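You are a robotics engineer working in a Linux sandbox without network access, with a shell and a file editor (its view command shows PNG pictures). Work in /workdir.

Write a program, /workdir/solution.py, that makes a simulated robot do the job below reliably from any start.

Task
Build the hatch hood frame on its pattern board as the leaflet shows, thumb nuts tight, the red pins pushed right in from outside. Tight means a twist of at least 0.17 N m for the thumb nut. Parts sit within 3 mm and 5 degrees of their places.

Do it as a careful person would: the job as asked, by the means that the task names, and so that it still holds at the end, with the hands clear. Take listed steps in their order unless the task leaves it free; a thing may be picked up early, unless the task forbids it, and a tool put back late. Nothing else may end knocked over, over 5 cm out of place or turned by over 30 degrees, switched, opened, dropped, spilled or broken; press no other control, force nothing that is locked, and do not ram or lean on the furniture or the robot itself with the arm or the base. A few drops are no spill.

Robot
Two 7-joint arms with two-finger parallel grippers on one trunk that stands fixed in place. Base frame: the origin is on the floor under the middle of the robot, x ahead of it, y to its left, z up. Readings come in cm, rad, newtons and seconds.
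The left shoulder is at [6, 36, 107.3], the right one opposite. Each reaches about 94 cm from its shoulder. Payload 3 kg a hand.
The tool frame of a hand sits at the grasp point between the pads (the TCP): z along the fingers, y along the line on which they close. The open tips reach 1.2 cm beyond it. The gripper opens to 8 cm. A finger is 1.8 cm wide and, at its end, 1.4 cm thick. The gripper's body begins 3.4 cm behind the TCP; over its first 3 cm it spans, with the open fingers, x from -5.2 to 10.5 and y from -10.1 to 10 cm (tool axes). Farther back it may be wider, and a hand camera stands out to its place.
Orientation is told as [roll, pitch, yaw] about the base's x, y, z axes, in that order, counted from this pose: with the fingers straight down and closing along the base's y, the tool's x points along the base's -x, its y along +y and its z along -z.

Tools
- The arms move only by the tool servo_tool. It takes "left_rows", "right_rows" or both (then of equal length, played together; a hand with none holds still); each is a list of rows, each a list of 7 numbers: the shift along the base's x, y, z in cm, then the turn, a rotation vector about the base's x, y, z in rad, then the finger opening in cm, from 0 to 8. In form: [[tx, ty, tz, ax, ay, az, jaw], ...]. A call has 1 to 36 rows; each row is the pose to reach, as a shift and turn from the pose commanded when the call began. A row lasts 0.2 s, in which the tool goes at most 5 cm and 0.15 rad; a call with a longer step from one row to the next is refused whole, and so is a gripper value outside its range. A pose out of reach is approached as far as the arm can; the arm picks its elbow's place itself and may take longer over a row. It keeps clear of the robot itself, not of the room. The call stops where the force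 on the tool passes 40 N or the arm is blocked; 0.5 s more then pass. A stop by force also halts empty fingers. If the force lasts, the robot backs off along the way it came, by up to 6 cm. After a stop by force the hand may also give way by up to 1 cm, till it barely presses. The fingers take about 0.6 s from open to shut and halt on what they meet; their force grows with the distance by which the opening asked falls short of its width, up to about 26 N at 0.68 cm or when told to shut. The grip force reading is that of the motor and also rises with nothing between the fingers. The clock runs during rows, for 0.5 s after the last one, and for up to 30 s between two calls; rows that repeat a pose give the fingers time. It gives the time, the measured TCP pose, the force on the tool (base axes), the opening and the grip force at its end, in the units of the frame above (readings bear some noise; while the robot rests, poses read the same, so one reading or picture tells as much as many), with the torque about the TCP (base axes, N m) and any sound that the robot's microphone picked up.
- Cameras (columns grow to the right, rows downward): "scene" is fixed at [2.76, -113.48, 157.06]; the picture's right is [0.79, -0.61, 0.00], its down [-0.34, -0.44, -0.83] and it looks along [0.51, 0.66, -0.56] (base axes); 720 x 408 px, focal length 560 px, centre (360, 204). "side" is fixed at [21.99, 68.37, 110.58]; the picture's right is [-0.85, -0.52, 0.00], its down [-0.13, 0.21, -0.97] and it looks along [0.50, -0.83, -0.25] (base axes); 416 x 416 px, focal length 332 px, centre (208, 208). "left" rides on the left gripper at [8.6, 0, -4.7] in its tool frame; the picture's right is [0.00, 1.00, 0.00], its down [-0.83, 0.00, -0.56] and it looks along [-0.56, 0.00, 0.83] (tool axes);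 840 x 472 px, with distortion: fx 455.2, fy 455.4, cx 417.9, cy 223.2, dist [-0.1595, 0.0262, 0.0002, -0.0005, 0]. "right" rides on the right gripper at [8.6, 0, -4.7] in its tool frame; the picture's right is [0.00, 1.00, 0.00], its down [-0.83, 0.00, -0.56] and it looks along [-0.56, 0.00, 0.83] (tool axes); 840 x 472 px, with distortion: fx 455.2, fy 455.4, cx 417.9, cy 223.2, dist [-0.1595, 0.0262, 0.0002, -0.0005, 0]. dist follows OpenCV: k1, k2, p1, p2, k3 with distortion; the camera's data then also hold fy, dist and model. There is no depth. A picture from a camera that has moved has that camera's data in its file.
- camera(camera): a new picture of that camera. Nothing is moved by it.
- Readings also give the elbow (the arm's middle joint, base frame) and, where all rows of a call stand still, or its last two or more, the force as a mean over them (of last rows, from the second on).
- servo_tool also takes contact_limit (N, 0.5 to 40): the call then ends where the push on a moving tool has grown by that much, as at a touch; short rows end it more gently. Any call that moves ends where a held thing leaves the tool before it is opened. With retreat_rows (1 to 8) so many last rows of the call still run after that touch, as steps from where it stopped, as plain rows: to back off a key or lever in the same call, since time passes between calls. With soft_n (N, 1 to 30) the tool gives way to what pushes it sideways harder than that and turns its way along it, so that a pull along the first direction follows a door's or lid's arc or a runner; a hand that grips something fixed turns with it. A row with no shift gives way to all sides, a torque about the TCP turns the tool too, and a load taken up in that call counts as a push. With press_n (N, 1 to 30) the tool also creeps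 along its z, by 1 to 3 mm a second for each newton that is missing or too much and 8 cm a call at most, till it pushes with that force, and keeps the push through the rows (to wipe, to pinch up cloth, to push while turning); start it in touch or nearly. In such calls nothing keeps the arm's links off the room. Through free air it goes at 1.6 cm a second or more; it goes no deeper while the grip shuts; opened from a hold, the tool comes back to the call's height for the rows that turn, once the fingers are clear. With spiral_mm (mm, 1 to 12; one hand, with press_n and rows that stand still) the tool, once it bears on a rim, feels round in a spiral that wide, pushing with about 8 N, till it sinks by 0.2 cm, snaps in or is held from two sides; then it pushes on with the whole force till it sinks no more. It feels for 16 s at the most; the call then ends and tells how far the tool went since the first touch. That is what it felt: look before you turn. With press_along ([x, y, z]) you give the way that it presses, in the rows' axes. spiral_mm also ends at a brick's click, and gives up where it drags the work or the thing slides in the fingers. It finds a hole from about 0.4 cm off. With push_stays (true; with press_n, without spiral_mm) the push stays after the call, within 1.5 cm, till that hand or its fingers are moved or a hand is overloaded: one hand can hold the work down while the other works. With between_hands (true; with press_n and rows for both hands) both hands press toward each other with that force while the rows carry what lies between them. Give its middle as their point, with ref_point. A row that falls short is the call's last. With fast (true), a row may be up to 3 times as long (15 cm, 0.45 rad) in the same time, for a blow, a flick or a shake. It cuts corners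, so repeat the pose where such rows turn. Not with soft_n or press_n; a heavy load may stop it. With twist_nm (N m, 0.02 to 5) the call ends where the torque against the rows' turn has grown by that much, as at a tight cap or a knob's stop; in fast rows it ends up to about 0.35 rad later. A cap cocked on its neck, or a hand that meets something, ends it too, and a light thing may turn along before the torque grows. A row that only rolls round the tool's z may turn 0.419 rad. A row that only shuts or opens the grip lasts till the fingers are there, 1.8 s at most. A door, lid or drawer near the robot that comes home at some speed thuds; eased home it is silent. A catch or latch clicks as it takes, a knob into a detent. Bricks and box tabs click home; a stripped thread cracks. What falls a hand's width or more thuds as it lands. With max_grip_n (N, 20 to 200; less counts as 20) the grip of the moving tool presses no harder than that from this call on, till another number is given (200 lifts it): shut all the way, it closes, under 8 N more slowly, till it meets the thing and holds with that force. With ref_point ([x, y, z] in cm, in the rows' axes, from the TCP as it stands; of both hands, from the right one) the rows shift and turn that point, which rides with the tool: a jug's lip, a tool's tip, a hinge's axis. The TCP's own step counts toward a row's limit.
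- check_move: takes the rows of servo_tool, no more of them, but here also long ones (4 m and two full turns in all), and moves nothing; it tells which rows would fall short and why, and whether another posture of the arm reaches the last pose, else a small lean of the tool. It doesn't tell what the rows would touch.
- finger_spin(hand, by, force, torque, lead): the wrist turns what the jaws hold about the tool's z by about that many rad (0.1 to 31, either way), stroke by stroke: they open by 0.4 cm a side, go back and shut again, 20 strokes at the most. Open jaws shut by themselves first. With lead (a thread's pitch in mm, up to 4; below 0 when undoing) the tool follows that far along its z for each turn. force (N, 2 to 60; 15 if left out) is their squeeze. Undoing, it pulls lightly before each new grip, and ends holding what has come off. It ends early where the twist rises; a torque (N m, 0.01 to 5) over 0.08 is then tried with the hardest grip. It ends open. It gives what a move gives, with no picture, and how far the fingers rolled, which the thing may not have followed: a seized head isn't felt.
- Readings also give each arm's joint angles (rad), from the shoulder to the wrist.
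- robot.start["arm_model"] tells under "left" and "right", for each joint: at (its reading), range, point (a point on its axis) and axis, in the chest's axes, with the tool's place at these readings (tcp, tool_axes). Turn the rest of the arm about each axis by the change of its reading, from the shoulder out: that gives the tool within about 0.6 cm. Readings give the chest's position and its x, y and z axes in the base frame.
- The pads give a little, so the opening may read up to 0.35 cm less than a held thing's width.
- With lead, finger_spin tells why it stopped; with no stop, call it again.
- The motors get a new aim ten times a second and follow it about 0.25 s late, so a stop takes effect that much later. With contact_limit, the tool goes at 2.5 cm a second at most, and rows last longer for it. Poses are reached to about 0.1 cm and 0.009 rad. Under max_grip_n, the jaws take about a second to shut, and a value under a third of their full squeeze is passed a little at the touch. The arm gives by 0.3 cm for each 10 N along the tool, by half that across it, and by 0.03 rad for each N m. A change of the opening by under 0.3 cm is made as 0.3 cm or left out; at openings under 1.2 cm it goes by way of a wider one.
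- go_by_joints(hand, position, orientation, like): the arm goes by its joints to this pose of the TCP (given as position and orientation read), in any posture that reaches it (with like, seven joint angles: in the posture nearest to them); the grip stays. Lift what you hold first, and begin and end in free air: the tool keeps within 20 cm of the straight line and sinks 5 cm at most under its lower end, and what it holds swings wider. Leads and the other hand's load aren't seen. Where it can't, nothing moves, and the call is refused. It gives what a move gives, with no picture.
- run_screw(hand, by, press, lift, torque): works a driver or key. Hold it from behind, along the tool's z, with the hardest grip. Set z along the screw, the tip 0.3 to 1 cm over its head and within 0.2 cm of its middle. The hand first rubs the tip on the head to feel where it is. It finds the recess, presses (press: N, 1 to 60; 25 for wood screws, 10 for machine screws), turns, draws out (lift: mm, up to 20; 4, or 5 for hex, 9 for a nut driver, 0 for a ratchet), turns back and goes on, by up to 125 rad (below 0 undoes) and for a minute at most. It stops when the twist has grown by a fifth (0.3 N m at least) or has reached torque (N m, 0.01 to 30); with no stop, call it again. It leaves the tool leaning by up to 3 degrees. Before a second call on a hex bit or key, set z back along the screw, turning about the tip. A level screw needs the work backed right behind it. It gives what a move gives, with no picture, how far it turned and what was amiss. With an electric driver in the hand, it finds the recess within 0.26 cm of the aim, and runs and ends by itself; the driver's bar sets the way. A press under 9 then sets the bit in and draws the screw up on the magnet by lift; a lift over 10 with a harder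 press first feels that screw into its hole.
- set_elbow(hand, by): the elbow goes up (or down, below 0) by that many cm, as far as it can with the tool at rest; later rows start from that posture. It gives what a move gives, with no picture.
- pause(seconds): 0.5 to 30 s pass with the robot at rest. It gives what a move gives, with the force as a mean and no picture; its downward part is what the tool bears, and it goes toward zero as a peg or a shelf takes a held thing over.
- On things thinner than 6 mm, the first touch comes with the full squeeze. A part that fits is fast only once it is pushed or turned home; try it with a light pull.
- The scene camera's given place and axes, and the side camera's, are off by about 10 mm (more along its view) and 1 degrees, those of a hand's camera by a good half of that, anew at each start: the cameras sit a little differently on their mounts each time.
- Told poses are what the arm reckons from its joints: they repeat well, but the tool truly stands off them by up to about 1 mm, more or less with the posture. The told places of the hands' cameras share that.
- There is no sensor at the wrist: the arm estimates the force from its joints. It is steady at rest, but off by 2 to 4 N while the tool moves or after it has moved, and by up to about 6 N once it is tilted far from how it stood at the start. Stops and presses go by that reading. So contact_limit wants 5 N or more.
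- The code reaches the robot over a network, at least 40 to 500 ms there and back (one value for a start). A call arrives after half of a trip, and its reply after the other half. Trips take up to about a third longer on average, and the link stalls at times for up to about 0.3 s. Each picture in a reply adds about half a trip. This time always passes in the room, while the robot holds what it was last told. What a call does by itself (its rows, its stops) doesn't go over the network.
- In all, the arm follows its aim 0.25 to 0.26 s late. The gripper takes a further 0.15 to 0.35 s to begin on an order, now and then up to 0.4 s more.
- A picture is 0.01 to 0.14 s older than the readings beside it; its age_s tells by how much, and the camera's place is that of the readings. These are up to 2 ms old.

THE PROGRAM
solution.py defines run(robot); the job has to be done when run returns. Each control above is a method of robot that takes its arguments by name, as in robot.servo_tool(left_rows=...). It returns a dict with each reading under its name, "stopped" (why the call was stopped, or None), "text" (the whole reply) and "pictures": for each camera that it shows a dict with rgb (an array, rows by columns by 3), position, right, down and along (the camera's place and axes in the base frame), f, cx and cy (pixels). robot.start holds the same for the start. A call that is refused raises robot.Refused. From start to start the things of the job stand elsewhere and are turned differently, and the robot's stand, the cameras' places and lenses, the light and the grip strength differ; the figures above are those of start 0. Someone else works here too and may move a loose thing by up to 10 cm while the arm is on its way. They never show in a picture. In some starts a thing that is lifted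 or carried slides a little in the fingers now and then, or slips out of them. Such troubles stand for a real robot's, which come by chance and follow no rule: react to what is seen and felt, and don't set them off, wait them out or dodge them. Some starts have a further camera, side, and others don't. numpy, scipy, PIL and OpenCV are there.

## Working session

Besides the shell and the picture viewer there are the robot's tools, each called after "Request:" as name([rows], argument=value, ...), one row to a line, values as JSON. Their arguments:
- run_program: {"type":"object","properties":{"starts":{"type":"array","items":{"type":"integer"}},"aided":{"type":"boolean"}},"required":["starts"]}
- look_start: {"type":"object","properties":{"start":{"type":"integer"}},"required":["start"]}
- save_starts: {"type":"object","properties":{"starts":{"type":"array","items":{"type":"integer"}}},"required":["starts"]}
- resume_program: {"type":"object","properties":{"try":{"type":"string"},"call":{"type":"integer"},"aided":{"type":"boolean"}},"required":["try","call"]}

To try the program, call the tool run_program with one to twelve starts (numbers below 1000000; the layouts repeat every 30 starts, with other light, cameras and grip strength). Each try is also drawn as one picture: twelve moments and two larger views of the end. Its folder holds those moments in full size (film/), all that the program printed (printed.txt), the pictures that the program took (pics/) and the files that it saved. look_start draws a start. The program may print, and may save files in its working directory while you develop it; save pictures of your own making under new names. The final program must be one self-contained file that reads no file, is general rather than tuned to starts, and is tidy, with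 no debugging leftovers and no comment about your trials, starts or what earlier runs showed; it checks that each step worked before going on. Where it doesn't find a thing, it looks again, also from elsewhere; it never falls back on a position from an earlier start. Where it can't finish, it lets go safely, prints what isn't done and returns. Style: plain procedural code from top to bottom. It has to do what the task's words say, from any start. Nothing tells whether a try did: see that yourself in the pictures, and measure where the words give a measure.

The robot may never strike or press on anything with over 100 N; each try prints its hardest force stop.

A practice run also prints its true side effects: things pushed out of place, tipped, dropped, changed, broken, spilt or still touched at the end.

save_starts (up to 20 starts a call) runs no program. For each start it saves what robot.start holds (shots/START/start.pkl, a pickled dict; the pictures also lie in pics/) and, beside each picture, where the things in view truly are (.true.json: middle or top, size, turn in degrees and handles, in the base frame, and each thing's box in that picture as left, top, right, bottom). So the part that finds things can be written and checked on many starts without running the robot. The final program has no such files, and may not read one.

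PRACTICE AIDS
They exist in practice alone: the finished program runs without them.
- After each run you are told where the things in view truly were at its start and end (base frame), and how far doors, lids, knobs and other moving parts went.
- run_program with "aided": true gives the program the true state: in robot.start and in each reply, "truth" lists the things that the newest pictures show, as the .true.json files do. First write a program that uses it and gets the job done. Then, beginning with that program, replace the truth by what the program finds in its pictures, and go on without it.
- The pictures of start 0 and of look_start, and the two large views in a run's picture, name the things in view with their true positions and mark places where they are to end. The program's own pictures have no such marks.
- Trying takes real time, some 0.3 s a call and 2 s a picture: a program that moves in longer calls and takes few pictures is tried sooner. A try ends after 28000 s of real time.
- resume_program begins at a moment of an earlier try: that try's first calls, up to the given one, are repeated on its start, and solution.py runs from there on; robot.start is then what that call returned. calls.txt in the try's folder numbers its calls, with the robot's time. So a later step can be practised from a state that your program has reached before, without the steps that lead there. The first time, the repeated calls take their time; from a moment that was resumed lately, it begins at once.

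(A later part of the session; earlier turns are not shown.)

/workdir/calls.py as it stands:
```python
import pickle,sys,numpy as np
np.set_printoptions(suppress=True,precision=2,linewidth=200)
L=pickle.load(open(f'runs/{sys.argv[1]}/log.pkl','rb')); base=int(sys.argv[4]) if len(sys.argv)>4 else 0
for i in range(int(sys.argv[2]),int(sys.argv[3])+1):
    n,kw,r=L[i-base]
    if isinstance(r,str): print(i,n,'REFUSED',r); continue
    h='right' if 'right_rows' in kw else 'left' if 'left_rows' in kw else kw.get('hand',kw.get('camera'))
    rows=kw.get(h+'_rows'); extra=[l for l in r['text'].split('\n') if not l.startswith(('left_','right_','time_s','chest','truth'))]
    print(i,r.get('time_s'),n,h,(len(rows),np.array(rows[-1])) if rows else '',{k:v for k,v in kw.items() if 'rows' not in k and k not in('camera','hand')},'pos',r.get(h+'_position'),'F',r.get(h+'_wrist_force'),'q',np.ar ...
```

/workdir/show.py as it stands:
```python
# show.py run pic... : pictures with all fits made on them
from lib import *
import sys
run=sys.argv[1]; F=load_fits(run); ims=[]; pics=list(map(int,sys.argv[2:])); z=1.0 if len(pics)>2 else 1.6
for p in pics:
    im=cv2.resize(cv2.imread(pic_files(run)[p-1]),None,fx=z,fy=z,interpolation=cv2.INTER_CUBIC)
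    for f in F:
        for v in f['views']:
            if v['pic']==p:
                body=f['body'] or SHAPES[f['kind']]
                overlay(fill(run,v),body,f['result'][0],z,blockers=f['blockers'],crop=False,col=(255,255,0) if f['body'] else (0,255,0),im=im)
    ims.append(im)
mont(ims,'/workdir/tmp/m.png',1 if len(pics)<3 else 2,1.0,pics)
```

```bash
cd /workdir && export OMP_NUM_THREADS=1 OPENBLAS_NUM_THREADS=1 && grep anchor runs/030_start36/notes.txt | cut -c1-150; awk '/STATE s2$/{f=1} /STATE s5$/{exit} f' runs/030_start36/notes.txt | grep -vE 'cand|anchor' | cut -c1-210; python show.py 030_start36 125 126
```

```text
  87    280 p39 anchor right 0.886 113 [ 0.015  0.111 -0.046] [ 0.002 -0.     0.   ]
  89    283 p40 anchor right 0.822 52 [ 0.028  0.111 -0.018] [ 0.001 -0.001 -0.   ]
  91    285 p41 anchor right 0.851 54 [ 0.031  0.111 -0.008] [ 0. -0. -0.]
  93    287 p42 anchor right 0.83 55 [0.033 0.111 0.   ] [ 0. -0. -0.]
  95    290 p43 anchor right 0.826 56 [0.035 0.111 0.009] [ 0. -0. -0.]
  97    293 p44 anchor right 0.754 147 [0.088 0.175 0.01 ] [ 0.002 -0.    -0.   ]
 100    298 p45 anchor right 0.752 305 [ 0.062  0.161 -0.011] [ 0.    -0.001 -0.   ]
 137    425 p54 anchor left 0.743 123 [0.018 0.005 0.045] [ 0.     0.001 -0.001]
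 139    427 p55 anchor left 0.82 33 [0.012 0.006 0.056] [-0.  0. -0.]
 141    430 p56 anchor left 0.926 86 [ 0.028 -0.     0.069] [-0.     0.001  0.   ]
 143    432 p57 anchor left 0.936 85 [ 0.046 -0.008  0.057] [-0.     0.001  0.   ]
 145    436 p58 anchor left 0.712 104 [ 0.075 -0.03   0.084] [ 0.003  0.001 -0.001]
 148    440 p59 anchor left 0.827 168 [ 0.01  -0.039  0.089] [0.001 0.001 0.   ]
 188    567 p69 anchor right 0.674 700 [ 0.075  0.146 -0.026] [0.001 0.002 0.001]
 188    567 p69 anchor right 0.669 700 [ 0.076  0.155 -0.058] [0.002 0.002 0.001]
 190    570 p70 anchor right 0.661 664 [ 0.059  0.163 -0.066] [0.001 0.002 0.001]
 192    572 p71 anchor right 0.685 665 [-0.01   0.167 -0.089] [ 0.004  0.002 -0.002]
 194    575 p72 anchor right 0.715 525 [-0.046  0.179 -0.111] [ 0.003  0.002 -0.002]
 197    580 p73 anchor left 0.699 261 [0.03  0.12  0.132] [0.001 0.    0.002]
 207    614 p75 anchor right 0.803 181 [ 0.105  0.297 -0.023] [ 0.001  0.001 -0.003]
 209    616 p76 anchor right 0.871 161 [ 0.1   0.28 -0.03] [ 0.001  0.003 -0.001]
 212    621 p77 anchor right 0.759 205 [ 0.157  0.288 -0.027] [ 0.002  0.003 -0.001]
 215    625 p78 anchor right 0.791 248 [ 0.121  0.3   -0.025] [-0.     0.003 -0.001]
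 224    647 p80 anchor right 0.527 165 [-0.13   0.261 -0.008] [ 0.    -0.001 -0.003]
 226    650 p81 anchor right 0.466 177 [-0.189  0.398 -0.026] [ 0.001 -0.002 -0.002]
 228    652 p82 anchor right 0.52 162 [-0.22   0.323 -0.079] [-0.    -0.001 -0.   ]
 230    654 p83 anchor right 0.54 154 [-0.24   0.434 -0.104] [ 0.    -0.    -0.001]
 232    656 p84 anchor right 0.56 149 [-0.24   0.474 -0.13 ] [-0.  0. -0.]
 236    663 p85 anchor right 0.53 155 [-0.252  0.482 -0.12 ] [-0. -0. -0.]
 238    666 p86 anchor right 0.606 110 [-0.279  0.474 -0.086] [-0.001 -0.    -0.001]
 240    668 p87 anchor right 0.577 106 [-0.291  0.478 -0.07 ] [-0.001 -0.    -0.001]
 242    670 p88 anchor right 0.608 106 [-0.29   0.475 -0.075] [-0.001  0.    -0.001]
 247    688 p89 anchor right 0.623 99 [-0.289  0.466 -0.077] [-0.001 -0.    -0.001]
 249    690 p90 anchor right 0.542 105 [-0.304  0.558 -0.095] [-0.001  0.    -0.001]
 273    758 p96 anchor right 0.557 161 [-0.242  0.607 -0.123] [ 0. -0.  0.]
 275    761 p97 anchor right 0.599 150 [-0.232  0.853 -0.091] [ 0.001 -0.    -0.001]
 277    763 p98 anchor right 0.619 141 [-0.228  0.988 -0.083] [ 0.    -0.001 -0.001]
 279    766 p99 anchor right 0.616 140 [-0.252  1.097 -0.103] [-0.001 -0.     0.   ]
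 281    768 p100 anchor right 0.616 137 [-0.228  1.246 -0.071] [ 0.001 -0.001 -0.001]
 283    770 p101 anchor right 0.596 138 [-0.233  1.335 -0.081] [ 0.    -0.001 -0.   ]
 285    772 p102 anchor right 0.554 137 [-0.234  1.463 -0.089] [ 0.001 -0.001 -0.001]
 288    777 p103 anchor right 0.409 190 [-0.238  1.657 -0.058] [ 0.    -0.001 -0.   ]
 290    779 p104 anchor right 0.451 190 [-0.242  1.72  -0.07 ] [ 0.001 -0.001  0.   ]
 292    782 p105 anchor right 0.404 197 [-0.228  1.907 -0.061] [ 0.001 -0.001 -0.001]
 294    784 p106 anchor right 0.339 214 [-0.228  2.125 -0.066] [ 0.001 -0.001 -0.   ]
 296    786 p107 anchor right 0.359 212 [-0.241  2.294 -0.072] [ 0.001 -0.001 -0.001]
 298    789 p108 anchor right 0.303 212 [-0.233  2.458 -0.075] [ 0.001 -0.    -0.001]
 300    791 p109 anchor right 0.303 209 [-0.223  2.651 -0.067] [ 0.001 -0.    -0.001]
 302    793 p110 anchor right 0.311 209 [-0.226  2.822 -0.066] [ 0.001 -0.001 -0.001]
 305    798 p111 anchor right 0.313 201 [-0.277  2.564 -0.087] [-0.001 -0.     0.001]
 308    802 p112 anchor right 0.366 232 [-0.267  2.456 -0.109] [-0.    -0.001 -0.   ]
 342    940 p120 anchor left 0.843 173 [-0.047 -0.145  0.041] [-0.    -0.003 -0.   ]
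 344    943 p121 anchor left 0.837 186 [-0.034 -0.158  0.018] [ 0.002 -0.003 -0.001]
 346    946 p122 anchor left 0.63 252 [-0.039 -0.156  0.015] [ 0.002 -0.003 -0.001]
 349    951 p123 anchor left 0.763 252 [-0.036 -0.162  0.038] [ 0.002 -0.004 -0.001]
 358    981 p125 anchor right 0.337 277 [ 0.073  2.433 -0.132] [ 0.001 -0.002 -0.001]
 359    981 p126 anchor right 0.339 286 [ 0.129  2.465 -0.091] [0.002 0.001 0.001]
 381   1039 p132 anchor right 0.349 287 [ 0.13   2.491 -0.064] [0.001 0.    0.002]
 382   1039 p133 anchor right 0.356 287 [ 0.131  2.491 -0.051] [0.001 0.    0.002]
 403   1114 p139 anchor right 0.346 289 [ 0.15   2.508 -0.045] [0.001 0.    0.001]
 404   1114 p140 anchor right 0.339 287 [ 0.153  2.508 -0.044] [0.001 0.    0.001]
 435   1193 p148 anchor right 0.416 213 [ 0.097  2.361 -0.076] [0.    0.    0.001]
 436   1193 p149 anchor right 0.414 213 [ 0.091  2.362 -0.084] [ 0.001 -0.     0.001]
 457   1251 p155 anchor right 0.418 215 [ 0.111  2.366 -0.109] [ 0.    -0.001  0.001]
 458   1251 p156 anchor right 0.416 214 [ 0.109  2.362 -0.12 ] [ 0.    -0.     0.001]
 480   1308 p162 anchor right 0.418 214 [ 0.101  2.37  -0.121] [0.001 0.    0.001]
 481   1308 p163 anchor right 0.416 214 [ 0.1    2.369 -0.129] [ 0.001 -0.     0.001]
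 517   1408 p171 anchor right 0.396 193 [ 0.03   2.339 -0.118] [-0.001 -0.     0.   ]
 518   1408 p172 anchor right 0.399 194 [ 0.008  2.298 -0.138] [-0.001 -0.     0.   ]
 148    440 p59 STATE s2
 148    440 p59 =====plan mount 1 1 right fit [5.14  0.    2.184 3.142 0.1   3.142] from [ 57.678 -55.931  73.918   0.      0.      1.718] to [ 71.022 -11.005  75.118   0.      0.     -0.012] True
 151    462 p60 measure mount 0.083 393 [ 0.102 -0.155  0.004  0.     0.     0.029] near 0.08 far 0.14 colour 0.33
 151    462 p60 TROUBLE the mount is not where it was
 151    462 p60 truth [66.9, -53.1, 75.6]/159.0 [59.7, -55.5, 75.6]/8.0 [77.3, -51.6, 75.6]/-108.0 [90.8, -50.0, 75.6]/93.0
 151    462 p60 STATE t461
 160    488 p64 found mount 0.642 [ 59.947 -58.113  73.93    0.006   0.002   1.704]
 160    488 p64 neighbour batten 0.832 [ 70.588 -45.777  73.918   0.      0.     -0.019] [ 70.654 -45.873  74.004   0.001   0.002  -0.03 ]
 160    488 p64 neighbour mount 0.642 [ 67.633 -50.606  73.918   0.      0.     -1.954] [ 67.772 -50.588  73.948  -0.005   0.009  -1.955]
 160    488 p64 =====plan mount 1 1 right fit [ 5.319  0.     2.255  3.142 -0.2    3.142] from [ 59.953 -58.11   73.918   0.      0.      1.704] to [73.799 -4.336 75.118  0.     0.    -1.582] True
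 163    500 p65 measure mount 0.672 390 [-0.049  0.057  0.054  0.     0.     0.001] near 0.67 far 0.67 colour 1.00
 165    505 p65 feel False -0.047 [ 0.  -0.7  1.4]
 166    506 p65 shut 1.92 22.3 [-0.1  0.1  1.9]
 170    521 p65 feel False 0.167 [0.6 0.4 3.2]
 173    524 p66 measure mount 0.653 390 [ 0.066  0.074  0.104  0.     0.    -0.005] near 0.65 far 0.66 colour 1.00
 173    524 p66 =====plan mount 1 1 left watched [ 4.813  0.     2.398  3.142 -0.7   -0.   ] from [73.872 -4.403 75.118  0.     0.    -1.588] to [81.67   1.902 76.318  0.     0.    -0.013] False
 177    538 p67 measure mount 0.667 246 [0.181 0.045 0.064 0.    0.    0.001] near 0.67 far 0.67 colour 1.00
 179    542 p67 feel False -0.063 [ 1.6 -0.4 -0.4]
 180    544 p67 shut 1.92 22.4 [ 1.7 -0.7 -0.2]
 188    567 p69 measure mount 0.57 401 [-0.055  0.015 -0.022  0.008  0.003 -0.006] near 0.57 far 0.57 colour 1.00
 188    567 p69 align [ 0.055 -0.016 -1.478] [-0.009 -0.003  0.006]
 190    570 p70 measure mount 0.573 188 [-0.012  0.045  0.008  0.004  0.    -0.005] near 0.57 far 0.57 colour 1.00
 190    570 p70 align [ 0.011 -0.045 -0.008] [-0.004 -0.     0.005]
 192    572 p71 measure mount 0.559 187 [ 0.037 -0.019  0.075  0.     0.003  0.002] near 0.56 far 0.57 colour 1.00
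 192    572 p71 align [-0.037  0.019 -0.075] [-0.    -0.003 -0.002]
 193    575 p71 feel False 0.147 [ 1.  -0.6  3. ]
 193    575 p71 pushed -0.003
 194    575 p72 measure mount 0.479 139 [0.022 0.028 0.157 0.004 0.013 0.   ] near 0.48 far 0.51 colour 1.00
 194    575 p72 seated [-0.023 -0.027 -0.007] [-0.004 -0.015 -0.001]
 197    580 p73 measure mount 0.617 269 [-0.047 -0.113  0.007 -0.003 -0.002  0.002] near 0.62 far 0.62 colour 1.00
 197    580 p73 built mount True [ 0.025  0.085 -0.014] [-0.001 -0.013 -0.003]
 197    580 p73 truth [66.9, -53.1, 75.6]/159.0 [84.3, 1.9, 78.0]/-90.0 [77.3, -51.6, 75.6]/-108.0 [90.8, -50.0, 75.6]/93.0
 197    580 p73 STATE s3
 197    580 p73 =====plan mount 1 -1 right fit [5.023 0.    2.312 3.142 0.3   3.142] from [ 67.774 -50.598  73.918   0.      0.     -1.955] to [ 81.383 -24.16   76.318   0.      0.     -0.017] False
 201    600 p74 measure mount 0.668 389 [-0.092  0.059  0.02   0.     0.     0.003] near 0.67 far 0.67 colour 1.00
 203    604 p74 feel False 0.008 [0.  0.2 0.4]
 204    606 p74 shut 1.92 22.2 [-0.1  0.3  0.4]
 207    614 p75 measure mount 0.577 292 [-0.098 -0.135  0.009 -0.002  0.    -0.011] near 0.58 far 0.58 colour 0.33
 207    614 p75 align [ 0.101  0.133 -1.509] [ 0.002 -0.     0.011]
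 209    616 p76 measure mount 0.593 293 [-0.031 -0.017  0.033  0.005 -0.     0.004] near 0.59 far 0.59 colour 0.67
 209    616 p76 align [ 0.031  0.016 -0.033] [-0.005  0.    -0.004]
 210    619 p76 feel False 0.383 [-2.2 -1.6  4.6]
 211    621 p76 pushed 0.233
 212    621 p77 measure mount 0.554 316 [-0.067 -0.015 -0.196 -0.002 -0.008  0.001] near 0.55 far 0.58 colour 1.00
 212    621 p77 seated [ 0.072  0.016 -0.037] [-0.001  0.008 -0.003]
 215    625 p78 measure mount 0.639 387 [-0.018 -0.009 -0.01  -0.     0.003 -0.001] near 0.64 far 0.64 colour 1.00
 215    625 p78 built mount True [ 0.09   0.024 -0.027] [-0.     0.005 -0.002]
 215    625 p78 truth [84.3, -24.0, 78.0]/-90.0 [84.3, 1.9, 78.0]/-90.0 [77.3, -51.6, 75.6]/-108.0 [90.8, -50.0, 75.6]/93.0
 215    625 p78 STATE s4
 215    625 p78 =====plan mount -1 1 right fit [5.14  0.    2.184 3.142 0.1   3.142] from [ 74.456 -50.625  73.918   0.      0.     -0.327] to [70.071  2.058 76.318  0.     0.     3.136] False
 217    629 p79 measure mount 0.642 392 [ 0.166  0.096  0.03   0.     0.    -0.007] near 0.64 far 0.64 colour 1.00
 219    634 p79 feel False 0.025 [-0.4 -0.1  0.5]
 220    636 p79 shut 1.92 21.6 [-0.7  0.   1.1]
 224    647 p80 measure mount 0.636 321 [-0.039  0.291 -0.043 -0.002 -0.008 -0.005] near 0.64 far 0.63 colour 0.33
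 224    647 p80 align [-0.038  0.291 -1.457] [-0.002 -0.008  0.005]
 226    650 p81 measure mount 0.673 285 [-0.073  0.218  0.057  0.     0.003 -0.007] near 0.67 far 0.67 colour 1.00
 226    650 p81 align [-0.072  0.218 -0.057] [0.    0.003 0.007]
 228    652 p82 measure mount 0.636 323 [-0.09  -0.093  0.102 -0.003  0.003 -0.002] near 0.64 far 0.63 colour 1.00
 228    652 p82 align [-0.091 -0.093 -0.102] [-0.003  0.003  0.002]
 230    654 p83 measure mount 0.682 280 [ 0.013  0.12  -0.025  0.004 -0.     0.002] near 0.68 far 0.68 colour 1.00
 230    654 p83 align [0.014 0.12  0.025] [ 0.004 -0.    -0.002]
 232    656 p84 measure mount 0.681 281 [-0.006  0.011  0.029  0.004  0.     0.002] near 0.68 far 0.68 colour 1.00
 232    656 p84 align [-0.006  0.011 -0.029] [ 0.004  0.    -0.002]
 233    656 p84 !! servo_tool stopped in row 7 (right hand): the force on the tool changed by as much as was asked; the commanded pose now l []
 233    660 p84 feel True 0.733 [ 0.3 -2.2  2.6]
 234    660 p84 !! servo_tool stopped in row 3 (right hand): the force on the tool changed by as much as was asked; the commanded pose now l []
 234    661 p84 feel True 0.733 [ 0.6 -0.9  1.3]
 234    661 p84 pushed 0.583
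 234    661 p84 not seated 0.583 [-0.006  0.011 -2.329] [ 0.004  0.    -0.002]
 236    663 p85 measure mount 0.67 254 [-0.406 -0.075  1.465 -0.008  0.291 -0.   ] near 0.35 far 0.67 colour 0.33
 236    663 p85 align [-0.408 -0.074 -1.492] [-0.004  0.291 -0.002]
 238    666 p86 measure mount 0.648 254 [-0.027  0.076  0.052  0.    -0.001 -0.001] near 0.65 far 0.65 colour 1.00
 238    666 p86 align [-0.027  0.076 -0.052] [ 0.    -0.001  0.001]
 240    668 p87 measure mount 0.652 253 [-0.04  -0.062 -0.007 -0.001 -0.004 -0.   ] near 0.65 far 0.65 colour 1.00
 240    668 p87 align [-0.04  -0.062  0.007] [-0.001 -0.004  0.   ]
 242    670 p88 measure mount 0.648 253 [ 0.02   0.025  0.014 -0.001 -0.003 -0.001] near 0.65 far 0.65 colour 1.00
 242    670 p88 align [ 0.02   0.025 -0.014] [-0.001 -0.003  0.001]
 243    670 p88 !! servo_tool stopped in row 7 (right hand): the force on the tool changed by as much as was asked; the commanded pose now l []
 243    673 p88 feel True 0.721 [ 0.2 -1.8  1.2]
 244    673 p88 !! servo_tool stopped in row 3 (right hand): the force on the tool changed by as much as was asked; the commanded pose now l []
 244    674 p88 feel True 0.721 [-0.9 -1.6  1.7]
 245    674 p88 !! servo_tool stopped in row 3 (right hand): the force on the tool passed its limit at 40 N (the readings are from after the []
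 245    686 p88 spiral 0.465
 245    686 p88 pushed 0.465
 245    686 p88 not seated 0.465 [ 0.02   0.025 -2.314] [-0.001 -0.003  0.001]
 247    688 p89 measure mount 0.392 265 [-0.147  0.011  0.471  0.007  0.032 -0.029] near 0.39 far 0.39 colour 0.25
 247    688 p89 align [-0.289 -0.037 -0.508] [0.003 0.034 0.033]
 249    690 p90 measure mount 0.552 240 [-0.303  0.195  0.759  0.     0.166 -0.013] near 0.48 far 0.55 colour 0.33
 249    690 p90 align [-0.301  0.197 -0.759] [0.002 0.166 0.013]
 249    690 p90 TROUBLE the mount can't be fitted as it is held
 249    690 p90 truth [84.3, -24.0, 78.0]/-90.0 [84.3, 2.0, 78.0]/-89.0 [67.0, 2.6, 80.6]/92.0 [90.8, -50.0, 75.6]/93.0
 249    690 p90 STATE t690
 252    700 p90 !! servo_tool stopped in row 6 (right hand): the force on the tool changed by as much as was asked; the commanded pose now l []
 252    703 p90 feel True 0.858 [ 0.6 -1.7  0.4]
 253    703 p90 !! servo_tool stopped in row 3 (right hand): the force on the tool changed by as much as was asked; the commanded pose now l []
 253    704 p90 feel True 0.858 [-0.4 -1.4  0.9]
 265    734 p94 found mount 0.629 [ 74.295 -50.442  73.902   0.005   0.006  -0.344]
 265    734 p94 neighbour batten 0.893 [ 70.655 -45.873  73.918   0.      0.     -0.03 ] [ 70.632 -45.688  74.026   0.008   0.007  -0.028]
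 265    734 p94 neighbour mount 0.587 [ 93.348 -49.961  73.918   0.      0.     -3.096] [ 93.369 -49.996  73.891  -0.004   0.     -3.094]
 265    734 p94 =====plan mount -1 1 right fit [5.14  0.    2.184 3.142 0.1   3.142] from [ 74.299 -50.449  73.918   0.      0.     -0.344] to [70.071  2.058 76.318  0.     0.     3.136] False
 267    742 p95 measure mount 0.622 392 [-0.004  0.077  0.033  0.     0.    -0.008] near 0.62 far 0.62 colour 1.00
 269    746 p95 feel False -0.018 [0.1 0.3 1.6]
 270    748 p95 shut 1.92 21.9 [ 1.  -0.4  1.2]
 273    758 p96 measure mount 0.425 278 [-0.069  0.747  0.109  0.01   0.02  -0.008] near 0.15 far 0.43 colour 0.33
 273    758 p96 align [-0.065  0.747 -1.609] [0.01  0.019 0.008]
 275    761 p97 measure mount 0.674 276 [-0.253  0.193  0.045 -0.01  -0.015 -0.002] near 0.48 far 0.67 colour 1.00
 275    761 p97 align [-0.252  0.194 -0.045] [-0.01  -0.014  0.002]
 277    763 p98 measure mount 0.684 274 [ 0.06   0.142 -0.066 -0.004 -0.002 -0.004] near 0.68 far 0.69 colour 1.00
 277    763 p98 align [0.061 0.142 0.066] [-0.004 -0.002  0.004]
 279    766 p99 measure mount 0.682 271 [-0.015  0.121  0.03   0.003  0.003  0.004] near 0.68 far 0.68 colour 1.00
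 279    766 p99 align [-0.014  0.121 -0.03 ] [ 0.003  0.003 -0.004]
 281    768 p100 measure mount 0.749 231 [-0.003  0.126 -0.05  -0.002 -0.003 -0.002] near 0.75 far 0.75 colour 1.00
 281    768 p100 align [-0.003  0.126  0.05 ] [-0.002 -0.003  0.002]
 283    770 p101 measure mount 0.744 231 [-0.027  0.145 -0.002 -0.002 -0.003 -0.003] near 0.74 far 0.74 colour 1.00
 283    770 p101 align [-0.026  0.145  0.002] [-0.002 -0.003  0.003]
 285    772 p102 measure mount 0.744 231 [ 0.078  0.083 -0.033  0.001  0.001  0.002] near 0.74 far 0.74 colour 1.00
 286    776 p102 feel False 0.369 [-2.1 -1.2  6.9]
 287    777 p102 pushed 0.219
 288    777 p103 measure mount 0.731 231 [-0.217  0.146  0.304  0.002  0.062  0.002] near 0.73 far 0.73 colour 1.00
 288    777 p103 not seated 0.219 [-0.204  0.16  -0.523] [ 0.003  0.062 -0.003]
 290    779 p104 measure mount 0.722 230 [ 0.029  0.127 -0.002  0.     0.006 -0.   ] near 0.72 far 0.72 colour 0.67
 290    779 p104 align [-0.175  0.287 -0.241] [ 0.004  0.068 -0.003]
 292    782 p105 measure mount 0.728 237 [-0.007  0.213 -0.01  -0.002 -0.003 -0.003] near 0.73 far 0.73 colour 0.33
 292    782 p105 align [-0.006  0.213  0.01 ] [-0.002 -0.003  0.003]
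 294    784 p106 measure mount 0.698 251 [-0.022  0.159  0.013  0.005  0.001  0.003] near 0.70 far 0.70 colour 0.33
 294    784 p106 align [-0.022  0.159 -0.013] [ 0.005  0.001 -0.003]
 296    786 p107 measure mount 0.709 251 [ 0.036  0.225  0.008 -0.001 -0.005 -0.004] near 0.71 far 0.71 colour 0.33
 296    786 p107 align [ 0.037  0.225 -0.008] [-0.001 -0.005  0.004]
 298    789 p108 measure mount 0.682 260 [-0.032  0.173 -0.01  -0.004 -0.002  0.004] near 0.68 far 0.68 colour 0.33
 298    789 p108 align [-0.031  0.173  0.01 ] [-0.004 -0.002 -0.004]
 300    791 p109 measure mount 0.669 278 [0.002 0.147 0.01  0.001 0.003 0.003] near 0.67 far 0.67 colour 0.33
 300    791 p109 align [ 0.003  0.147 -0.01 ] [ 0.001  0.003 -0.003]
 302    793 p110 measure mount 0.637 295 [-0.038  0.211  0.004  0.002  0.003 -0.006] near 0.64 far 0.64 colour 0.33
 303    797 p110 feel False 0.219 [ 0.  -2.7  3.3]
 304    798 p110 pushed 0.069
 305    798 p111 measure mount 0.701 265 [-0.007 -0.312  0.038  0.002 -0.001 -0.   ] near 0.70 far 0.72 colour 1.00
 305    798 p111 seated [-0.013 -0.293 -0.107] [0.003 0.001 0.004]
 308    802 p112 measure mount 0.595 255 [-0.117 -0.432 -0.9    0.007  0.01  -0.096] near 0.17 far 0.59 colour 0.00
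 308    802 p112 built mount True [-0.134 -0.722  0.794] [0.01  0.011 0.1  ]
 308    802 p112 truth [84.3, -24.0, 78.0]/-90.0 [84.3, 2.0, 78.0]/-89.0 [67.1, 5.7, 76.8]/85.0 [90.8, -50.0, 75.6]/93.0
 308    802 p112 TROUBLE the mount does not sit right
 308    802 p112 truth [84.3, -24.0, 78.0]/-90.0 [84.3, 2.0, 78.0]/-89.0 [67.1, 5.7, 76.8]/85.0 [90.8, -50.0, 75.6]/93.0
 308    802 p112 STATE t802
 320    864 p116 found mount 0.483 [69.811  5.355 75.116 -0.003  0.009  3.044]
 320    864 p116 neighbour nut 0.549 [57.707  1.971 73.918  0.     0.     0.   ] [57.545  1.926 73.865  0.042  0.02   0.   ]
 320    864 p116 =====plan mount -1 1 left shift [ 5.2   -0.     2.5   -3.142  0.    -1.571] from [69.801  5.353 75.08   0.     0.     3.044] to [55.601 14.084 73.918  0.     0.    -0.797] True
 322    896 p117 measure mount 0.75 262 [ 0.    -0.049  0.083  0.     0.    -0.004] near 0.75 far 0.75 colour 1.00
 324    900 p117 feel False 0.017 [-0.4 -1.4 -0.2]
 325    902 p117 shut 2.81 22.3 [-0.3 -1.5 -0.3]
 329    911 p117 !! servo_tool stopped in row 7 (left hand): the force on the tool changed by as much as was asked; the commanded pose now li []
 329    914 p117 feel True 0.252 [-0.3 -1.6 -0.9]
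 330    915 p117 feel False 0.242 [-0.3 -1.2  4.4]
 334    920 p118 measure mount 0.688 265 [ 0.039  0.038  0.033  0.     0.    -0.013] near 0.69 far 0.69 colour 1.00
 334    920 p118 =====plan mount -1 1 left fit [5.14  0.    2.184 3.142 0.1   3.142] from [55.655 14.082 73.918  0.     0.    -0.81 ] to [70.071  2.058 76.318  0.     0.     3.136] False
 336    926 p119 measure mount 0.648 391 [-0.038  0.102  0.027  0.     0.     0.005] near 0.65 far 0.65 colour 1.00
 338    930 p119 feel False -0.007 [-0.8 -0.7  0.4]
 339    932 p119 shut 1.92 21.7 [-1.2 -0.5  2.2]
 342    940 p120 measure mount 0.653 290 [ 0.002 -0.035  0.067 -0.005 -0.004  0.   ] near 0.65 far 0.65 colour 0.33
 342    940 p120 align [ 0.001 -0.035 -1.567] [-0.005 -0.004 -0.   ]
 344    943 p121 measure mount 0.672 291 [-0.017 -0.054 -0.058  0.003  0.001  0.001] near 0.67 far 0.67 colour 1.00
 344    943 p121 align [-0.017 -0.054  0.058] [ 0.003  0.001 -0.001]
 345    946 p121 feel False 0.18 [ 0.9 -1.1  1.6]
 345    946 p121 pushed 0.03
 346    946 p122 measure mount 0.624 288 [-0.055 -0.002  0.169  0.001 -0.001 -0.001] near 0.62 far 0.63 colour 1.00
 346    946 p122 seated [-0.055 -0.002 -0.019] [ 0.002 -0.001  0.   ]
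 349    951 p123 measure mount 0.643 392 [ 0.034 -0.023  0.032 -0.001 -0.001 -0.002] near 0.64 far 0.65 colour 1.00
 349    951 p123 built mount True [-0.021 -0.025 -0.05 ] [ 0.001 -0.002  0.003]
 349    951 p123 truth [84.3, -24.0, 78.0]/-90.0 [84.3, 2.0, 78.0]/-89.0 [67.3, 2.0, 78.0]/90.0 [90.8, -50.0, 75.6]/93.0
```

View /workdir/tmp/m.png

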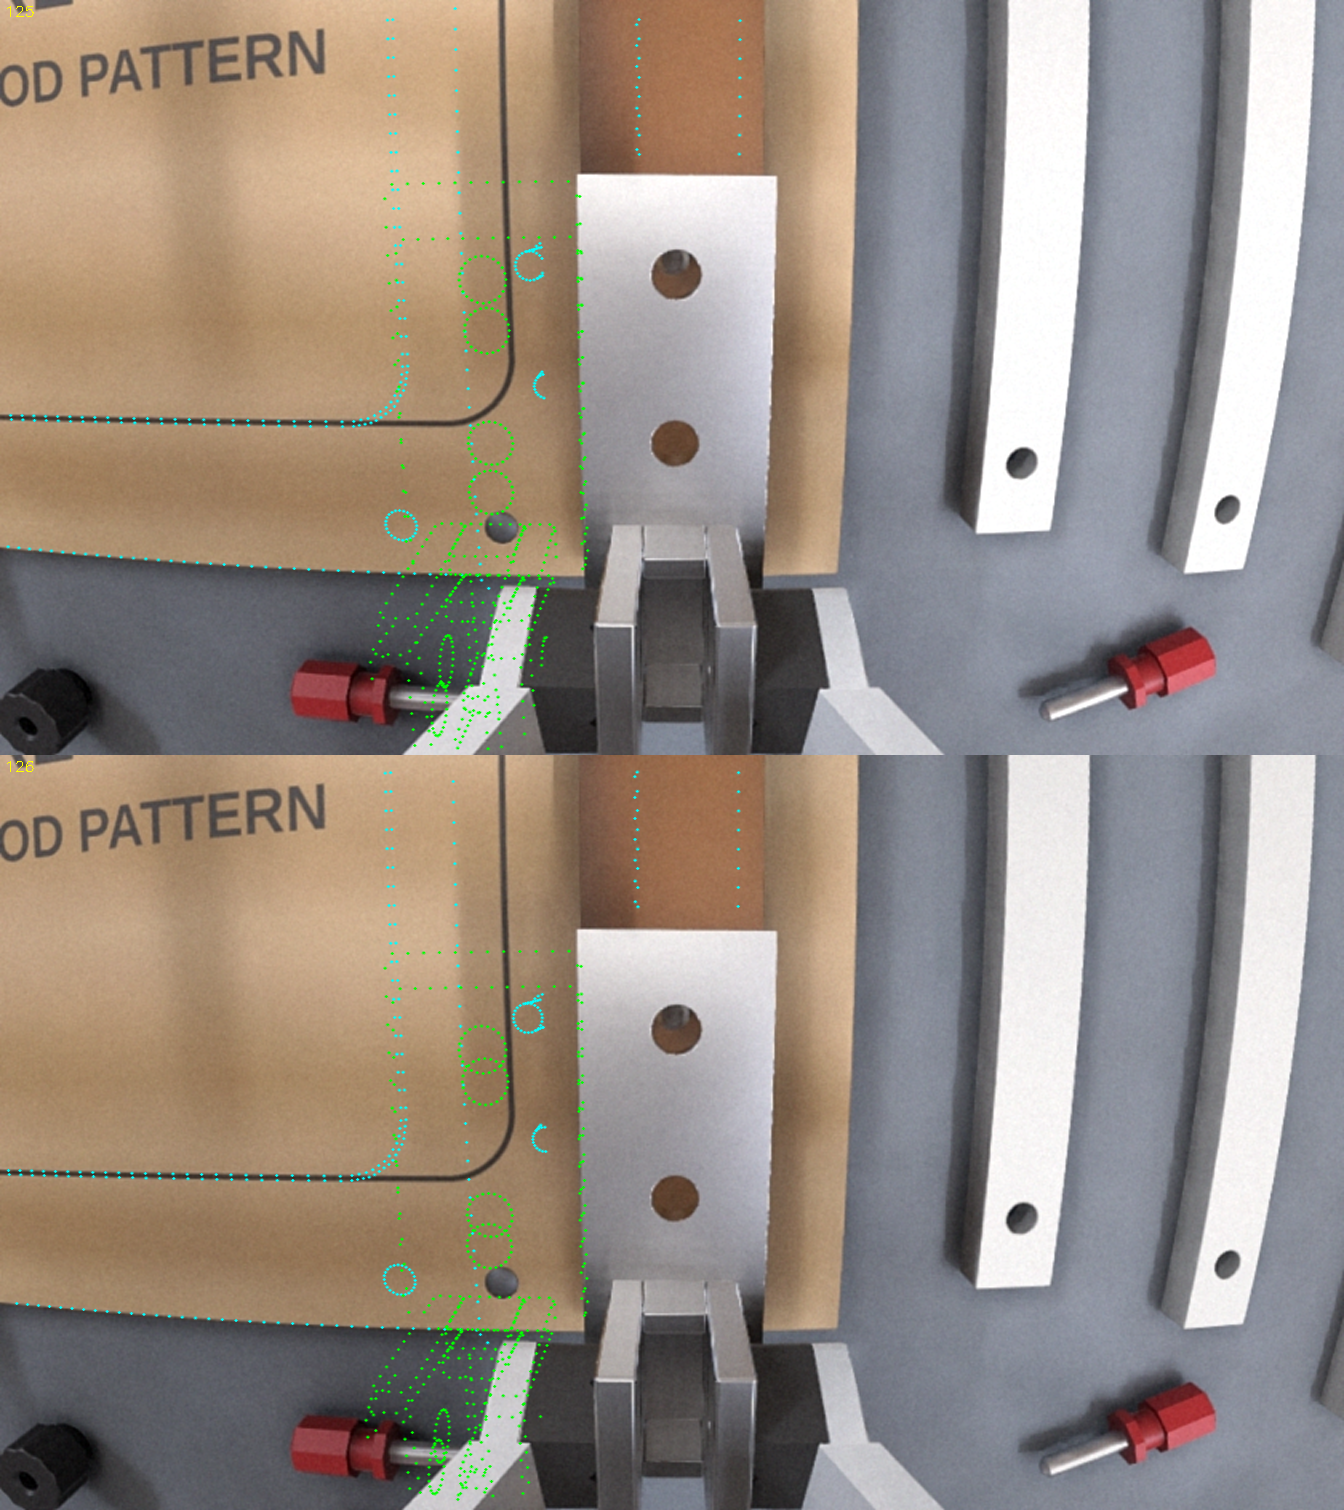

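```bash
cd /workdir && echo == 30; grep -B9 -A1 TROUBLE runs/030_start30/notes.txt | grep -vE 'cand|STATE' | cut -c1-200 | head -105
```

```text
== 30
  29     72 p13 calibrate 0.645
  33     85 p15 rack 0.429 [74.095 23.427 74.124  0.     0.    -0.   ]
  54    128 p25 =====plan pad 0 -1 right fit [-0.119  0.     1.555  3.142  0.2    3.142] from [69.284  5.111 74.124  0.     0.     0.031] to [ 75.825 -28.926  75.324   0.      0.     -0.003] False
  56    162 p26 measure pad 0.426 208 [ 0.1    0.028 -0.049  0.     0.    -0.   ] near 0.43 far 0.45 colour 0.33
  58    164 p26 !! servo_tool stopped in row 5 (right hand): the force on the tool changed by as much as was asked; the commanded pose now l []
  58    166 p26 feel True 0.7 [-1.7  0.5  1. ]
  59    166 p26 !! servo_tool stopped in row 2 (right hand): the force on the tool changed by as much as was asked; the commanded pose now l []
  59    168 p26 feel True 0.611 [-1.2  0.   0.2]
  60    169 p26 TROUBLE something is in the way to the pad
  60    169 p26 truth [74.7, 5.4, 75.0]/-88.0 [79.1, 11.4, 75.0]/-88.0
--
 192    467 p66 anchor right 0.826 255 [-0.306 -0.213 -0.128] [ 0.001 -0.004 -0.001]
 192    467 p66 measure mount 0.602 347 [-0.032 -0.005 -0.003 -0.     0.     0.   ] near 0.60 far 0.60 colour 1.00
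 192    467 p66 built mount True [-0.043 -0.052 -0.116] [-0.002  0.002  0.002]
 192    467 p66 truth [84.3, -29.0, 78.0]/-91.0 [67.3, -3.0, 78.0]/89.0 [91.3, -58.2, 75.6]/-77.0 [84.3, -3.0, 78.0]/-89.0
 192    467 p66 =====plan mount -1 -1 right drag [-0.545  0.089  1.572  3.142 -0.45  -0.35 ] from [ 88.556 -58.828  74.124   0.      0.      0.227] to [ 79.556 -55.828  74.124   0.      0.      0.227]
 194    474 p67 measure mount 0.667 284 [-0.186  0.011 -0.09   0.     0.     0.004] near 0.67 far 0.67 colour 1.00
 196    478 p67 feel False 0.035 [-2.3 -1.5  2.1]
 197    480 p67 shut 0.0 24.0 [-1.9 -1.1  3.5]
 199    484 p67 TROUBLE the fingers missed the mount
 199    484 p67 truth [84.3, -29.0, 78.0]/-91.0 [67.3, -3.0, 78.0]/89.0 [91.6, -57.5, 75.6]/-86.0 [84.3, -3.0, 78.0]/-89.0
--
 208    509 p71 found mount 0.602 [ 88.753 -57.685  74.158  -0.001  -0.004   0.075]
 208    509 p71 =====plan mount -1 -1 right drag [-0.545  0.089  1.572  3.142 -0.45  -0.35 ] from [ 88.749 -57.684  74.124   0.      0.      0.075] to [ 79.749 -54.684  74.124   0.      0.      0.075]
 210    515 p72 measure mount 0.659 277 [-0.108 -0.03  -0.1    0.     0.     0.001] near 0.66 far 0.66 colour 1.00
 212    519 p72 feel False 0.027 [-1.  -0.5  1.6]
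 213    521 p72 shut 0.0 27.5 [-0.3 -0.8  3.4]
 215    525 p72 TROUBLE the fingers missed the mount
 215    525 p72 truth [84.3, -29.0, 78.0]/-91.0 [67.3, -3.0, 78.0]/89.0 [92.1, -57.0, 75.6]/-92.0 [84.3, -3.0, 78.0]/-89.0
--
 659   1516 p109 =====plan bow 1 0 right watched [ 0.     2.75  15.    -2.637 -0.132 -1.643] from [74.093 19.827 74.924  0.     0.     1.57 ] to [ 86.923 -15.943  77.024   0.      0.     -0.006] False
 661   1524 p110 measure bow 0.371 298 [-0.136  0.21  -0.021  0.     0.    -0.005] near 0.37 far 0.38 colour 1.00
 663   1528 p110 feel False 0.016 [-2.1 -1.5  0.1]
 664   1529 p110 shut 2.15 35.1 [-2.5 -1.4  0.2]
 667   1537 p111 anchor left 0.0 0 [-0.     0.024  0.062] [0. 0. 0.]
 667   1537 p111 measure bow 0.0 0 [ 0.  0.  0. -0.  0. -0.] near 0.00 far 0.00 colour 1.00
 668   1537 p112 anchor left 0.0 0 [-0.     0.024  0.062] [0. 0. 0.]
 668   1537 p112 measure bow 0.0 0 [ 0.  0. -0.  0.  0. -0.] near 0.00 far 0.00 colour 1.00
 668   1537 p112 TROUBLE the bow has slipped
 668   1537 p112 truth [74.0, 27.1, 83.6]/0.0 [87.1, -15.9, 90.5]/-90.0
--
 682   1603 p116 neighbour bow 0.463 [74.097 27.027 74.924  0.     0.     1.57 ] [74.036 27.212 74.875  0.001 -0.     1.567]
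 682   1603 p116 =====plan bow 1 0 right watched [ 0.    -2.75  15.    -2.637 -0.132  1.498] from [73.989 19.974 74.924  0.     0.    -1.573] to [ 86.923 -15.943  77.024   0.      0.      3.135] False
 685   1646 p117 measure bow 0.384 293 [ 0.285 -0.096 -0.053  0.     0.    -0.002] near 0.38 far 0.38 colour 1.00
 687   1650 p117 feel False -0.031 [-2.1  1.3  1.2]
 688   1652 p117 shut 2.15 34.7 [-2.4  1.4  1.3]
 691   1659 p118 anchor left 0.0 0 [-0.     0.024  0.062] [0. 0. 0.]
 691   1659 p118 measure bow 0.0 0 [-0.  0.  0.  0.  0. -0.] near 0.00 far 0.00 colour 1.00
 692   1659 p119 anchor left 0.0 0 [-0.     0.024  0.062] [0. 0. 0.]
 692   1659 p119 measure bow 0.0 0 [-0.  0.  0.  0.  0.  0.] near 0.00 far 0.00 colour 1.00
 692   1659 p119 TROUBLE the bow has slipped
 692   1659 p119 truth [74.0, 27.1, 83.6]/0.0 [87.1, -15.9, 90.5]/-90.0
--
 705   1720 p123 neighbour bow 0.483 [74.05  27.211 74.924  0.     0.     1.567] [74.054 27.202 74.889 -0.001  0.     1.567]
 705   1720 p123 =====plan bow 1 0 right watched [ 0.     2.75  15.    -2.637 -0.132 -1.643] from [74.039 19.947 74.924  0.     0.     1.569] to [ 86.923 -15.943  77.024   0.      0.     -0.006] False
 708   1762 p124 measure bow 0.389 290 [-0.3    0.102 -0.048  0.     0.    -0.003] near 0.39 far 0.39 colour 1.00
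 710   1766 p124 feel False -0.023 [-2.1  0.1  0.4]
 711   1768 p124 shut 2.15 35.0 [-2.1  0.2  0.3]
 714   1775 p125 anchor left 0.0 0 [-0.     0.024  0.062] [0. 0. 0.]
 714   1775 p125 measure bow 0.0 0 [ 0.  0.  0. -0.  0. -0.] near 0.00 far 0.00 colour 1.00
 715   1775 p126 anchor left 0.0 0 [-0.     0.024  0.062] [0. 0. 0.]
 715   1775 p126 measure bow 0.0 0 [ 0.  0. -0.  0.  0.  0.] near 0.00 far 0.00 colour 1.00
 715   1775 p126 TROUBLE the bow has slipped
 715   1775 p126 truth [74.0, 27.1, 83.6]/0.0 [87.1, -16.0, 90.5]/-90.0
--
 728   1836 p130 neighbour bow 0.498 [74.047 27.204 74.924  0.     0.     1.567] [74.077 27.212 74.903 -0.001  0.001  1.567]
 728   1836 p130 =====plan bow 1 0 right watched [ 0.     2.75  15.    -2.637 -0.132 -1.643] from [74.098 19.925 74.924  0.     0.     1.567] to [ 86.923 -15.943  77.024   0.      0.     -0.006] False
 731   1877 p131 measure bow 0.398 290 [-0.303  0.129 -0.042  0.     0.    -0.002] near 0.40 far 0.40 colour 1.00
 733   1881 p131 feel False -0.071 [-1.8  0.2  0.9]
 734   1883 p131 shut 2.15 35.0 [-2.   0.4  1.1]
 737   1890 p132 anchor left 0.0 0 [-0.     0.024  0.062] [0. 0. 0.]
 737   1890 p132 measure bow 0.0 0 [ 0. -0.  0. -0.  0. -0.] near 0.00 far 0.00 colour 1.00
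 738   1890 p133 anchor left 0.0 0 [-0.     0.024  0.062] [0. 0. 0.]
 738   1890 p133 measure bow 0.0 0 [0. 0. 0. 0. 0. 0.] near 0.00 far 0.00 colour 1.00
 738   1890 p133 TROUBLE the bow has slipped
 738   1890 p133 truth [74.0, 27.1, 83.6]/0.0 [87.1, -15.9, 90.5]/-90.0
--
 751   1958 p137 neighbour bow 0.49 [74.061 27.218 74.924  0.     0.     1.567] [74.06  27.23  74.907 -0.001 -0.001  1.568]
 751   1958 p137 =====plan bow 1 0 right watched [ 0.    -2.75  15.    -2.637 -0.132  1.498] from [74.069 19.908 74.924  0.     0.    -1.574] to [ 86.923 -15.943  77.024   0.      0.      3.135] False
 754   2001 p138 measure bow 0.387 291 [ 0.276 -0.064 -0.036  0.     0.    -0.002] near 0.39 far 0.39 colour 1.00
 756   2005 p138 feel False -0.02 [-2.  -1.2  1.8]
 757   2007 p138 shut 2.15 34.5 [-1.4 -1.1  2. ]
 760   2014 p139 anchor left 0.0 0 [-0.     0.024  0.062] [0. 0. 0.]
 760   2014 p139 measure bow 0.0 0 [-0.  0.  0.  0.  0. -0.] near 0.00 far 0.00 colour 1.00
 761   2014 p140 anchor left 0.0 0 [-0.     0.024  0.062] [0. 0. 0.]
 761   2014 p140 measure bow 0.0 0 [-0. -0.  0. -0.  0.  0.] near 0.00 far 0.00 colour 1.00
 761   2014 p140 TROUBLE the bow has slipped
 761   2014 p140 truth [74.0, 27.1, 83.6]/0.0 [87.1, -15.9, 90.6]/-90.0
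--
 774   2080 p144 neighbour bow 0.504 [74.044 27.216 74.924  0.     0.     1.568] [74.052 27.19  74.91  -0.001  0.001  1.567]
 774   2080 p144 =====plan bow 1 0 right watched [ 0.    -2.75  15.    -2.637 -0.132  1.498] from [74.104 19.936 74.924  0.     0.    -1.575] to [ 86.923 -15.943  77.024   0.      0.      3.135] False
 777   2122 p145 measure bow 0.371 291 [ 0.271 -0.098 -0.04   0.     0.    -0.002] near 0.37 far 0.37 colour 1.00
 779   2126 p145 feel False -0.056 [-2.3  0.7  0.3]
 780   2128 p145 shut 2.15 35.2 [-3.1  0.4  0.4]
 783   2136 p146 anchor left 0.0 0 [-0.     0.024  0.062] [0. 0. 0.]
 783   2136 p146 measure bow 0.0 0 [-0.  0.  0.  0.  0. -0.] near 0.00 far 0.00 colour 1.00
 784   2136 p147 anchor left 0.0 0 [-0.     0.024  0.062] [0. 0. 0.]
 784   2136 p147 measure bow 0.0 0 [-0.  0.  0.  0.  0.  0.] near 0.00 far 0.00 colour 1.00
 784   2136 p147 TROUBLE the bow has slipped
 784   2136 p147 truth [74.0, 27.1, 83.6]/0.0 [87.1, -16.0, 90.6]/-90.0
```

```bash
cd /workdir && export OMP_NUM_THREADS=1 OPENBLAS_NUM_THREADS=1 && python calls.py 030_start32 89 90 | cut -c1-420; python calls.py 030_start33 236 237 | cut -c1-420; python show.py 030_start32 38 39; cp tmp/m.png tmp/m1.png; python show.py 030_start33 85 86; python - <<'E'
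import cv2,numpy as np
a,b=cv2.imread('/workdir/tmp/m1.png'),cv2.imread('/workdir/tmp/m.png')
cv2.imwrite('/workdir/tmp/m.png',cv2.resize(np.hstack([a,b]),None,fx=0.65,fy=0.65,interpolation=cv2.INTER_AREA))
E
```

```text
89 235.3 servo_tool left (5, array([ 0. ,  0. ,  3.3, -0. , -0. , -0. ,  0. ])) {} pos [68.95, 11.12, 78.96] F [-0.5, 2.2, -2.6] q [ 0.46  0.73 -0.08  1.83 -0.08  0.4   0.46] left joints allow a turn about the tool's z of: [4.712, -2.269]
90 238.4 servo_tool left (11, array([  6.68, -13.61,   2.9 ,   0.  ,  -0.  ,   0.01,   0.  ])) {} pos [75.59, -2.49, 81.77] F [0.0, 3.8, -1.3] q [ 0.56  1.04 -0.07  1.16 -0.07  0.78  0.58] left joints allow a turn about the tool's z of: [4.538, -1.745] stopped in row 11 (left hand): the held thing left the tool; the commanded pose is now the measured one
236 642.2 servo_tool right (4, array([0. , 0. , 2.3, 0. , 0. , 0. , 0. ])) {} pos [59.72, -54.18, 78.49] F [0.3, 0.3, -1.7] q [-0.3   0.54 -0.02  2.19 -0.11  0.33 -2.57] right joints allow a turn about the tool's z of: [5.411, -1.745]
237 646.1 servo_tool right (14, array([ 4.98, 25.11,  3.9 , -0.  ,  0.  ,  0.79,  0.  ])) {} pos [64.73, -29.07, 82.44] F [0.9, 2.2, -0.7] q [-0.12  0.5   0.22  2.13 -0.27  0.43 -2.84] right joints allow a turn about the tool's z of: [5.76, -1.222] stopped in row 14 (right hand): the held thing left the tool; the commanded pose is now the measured one
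```

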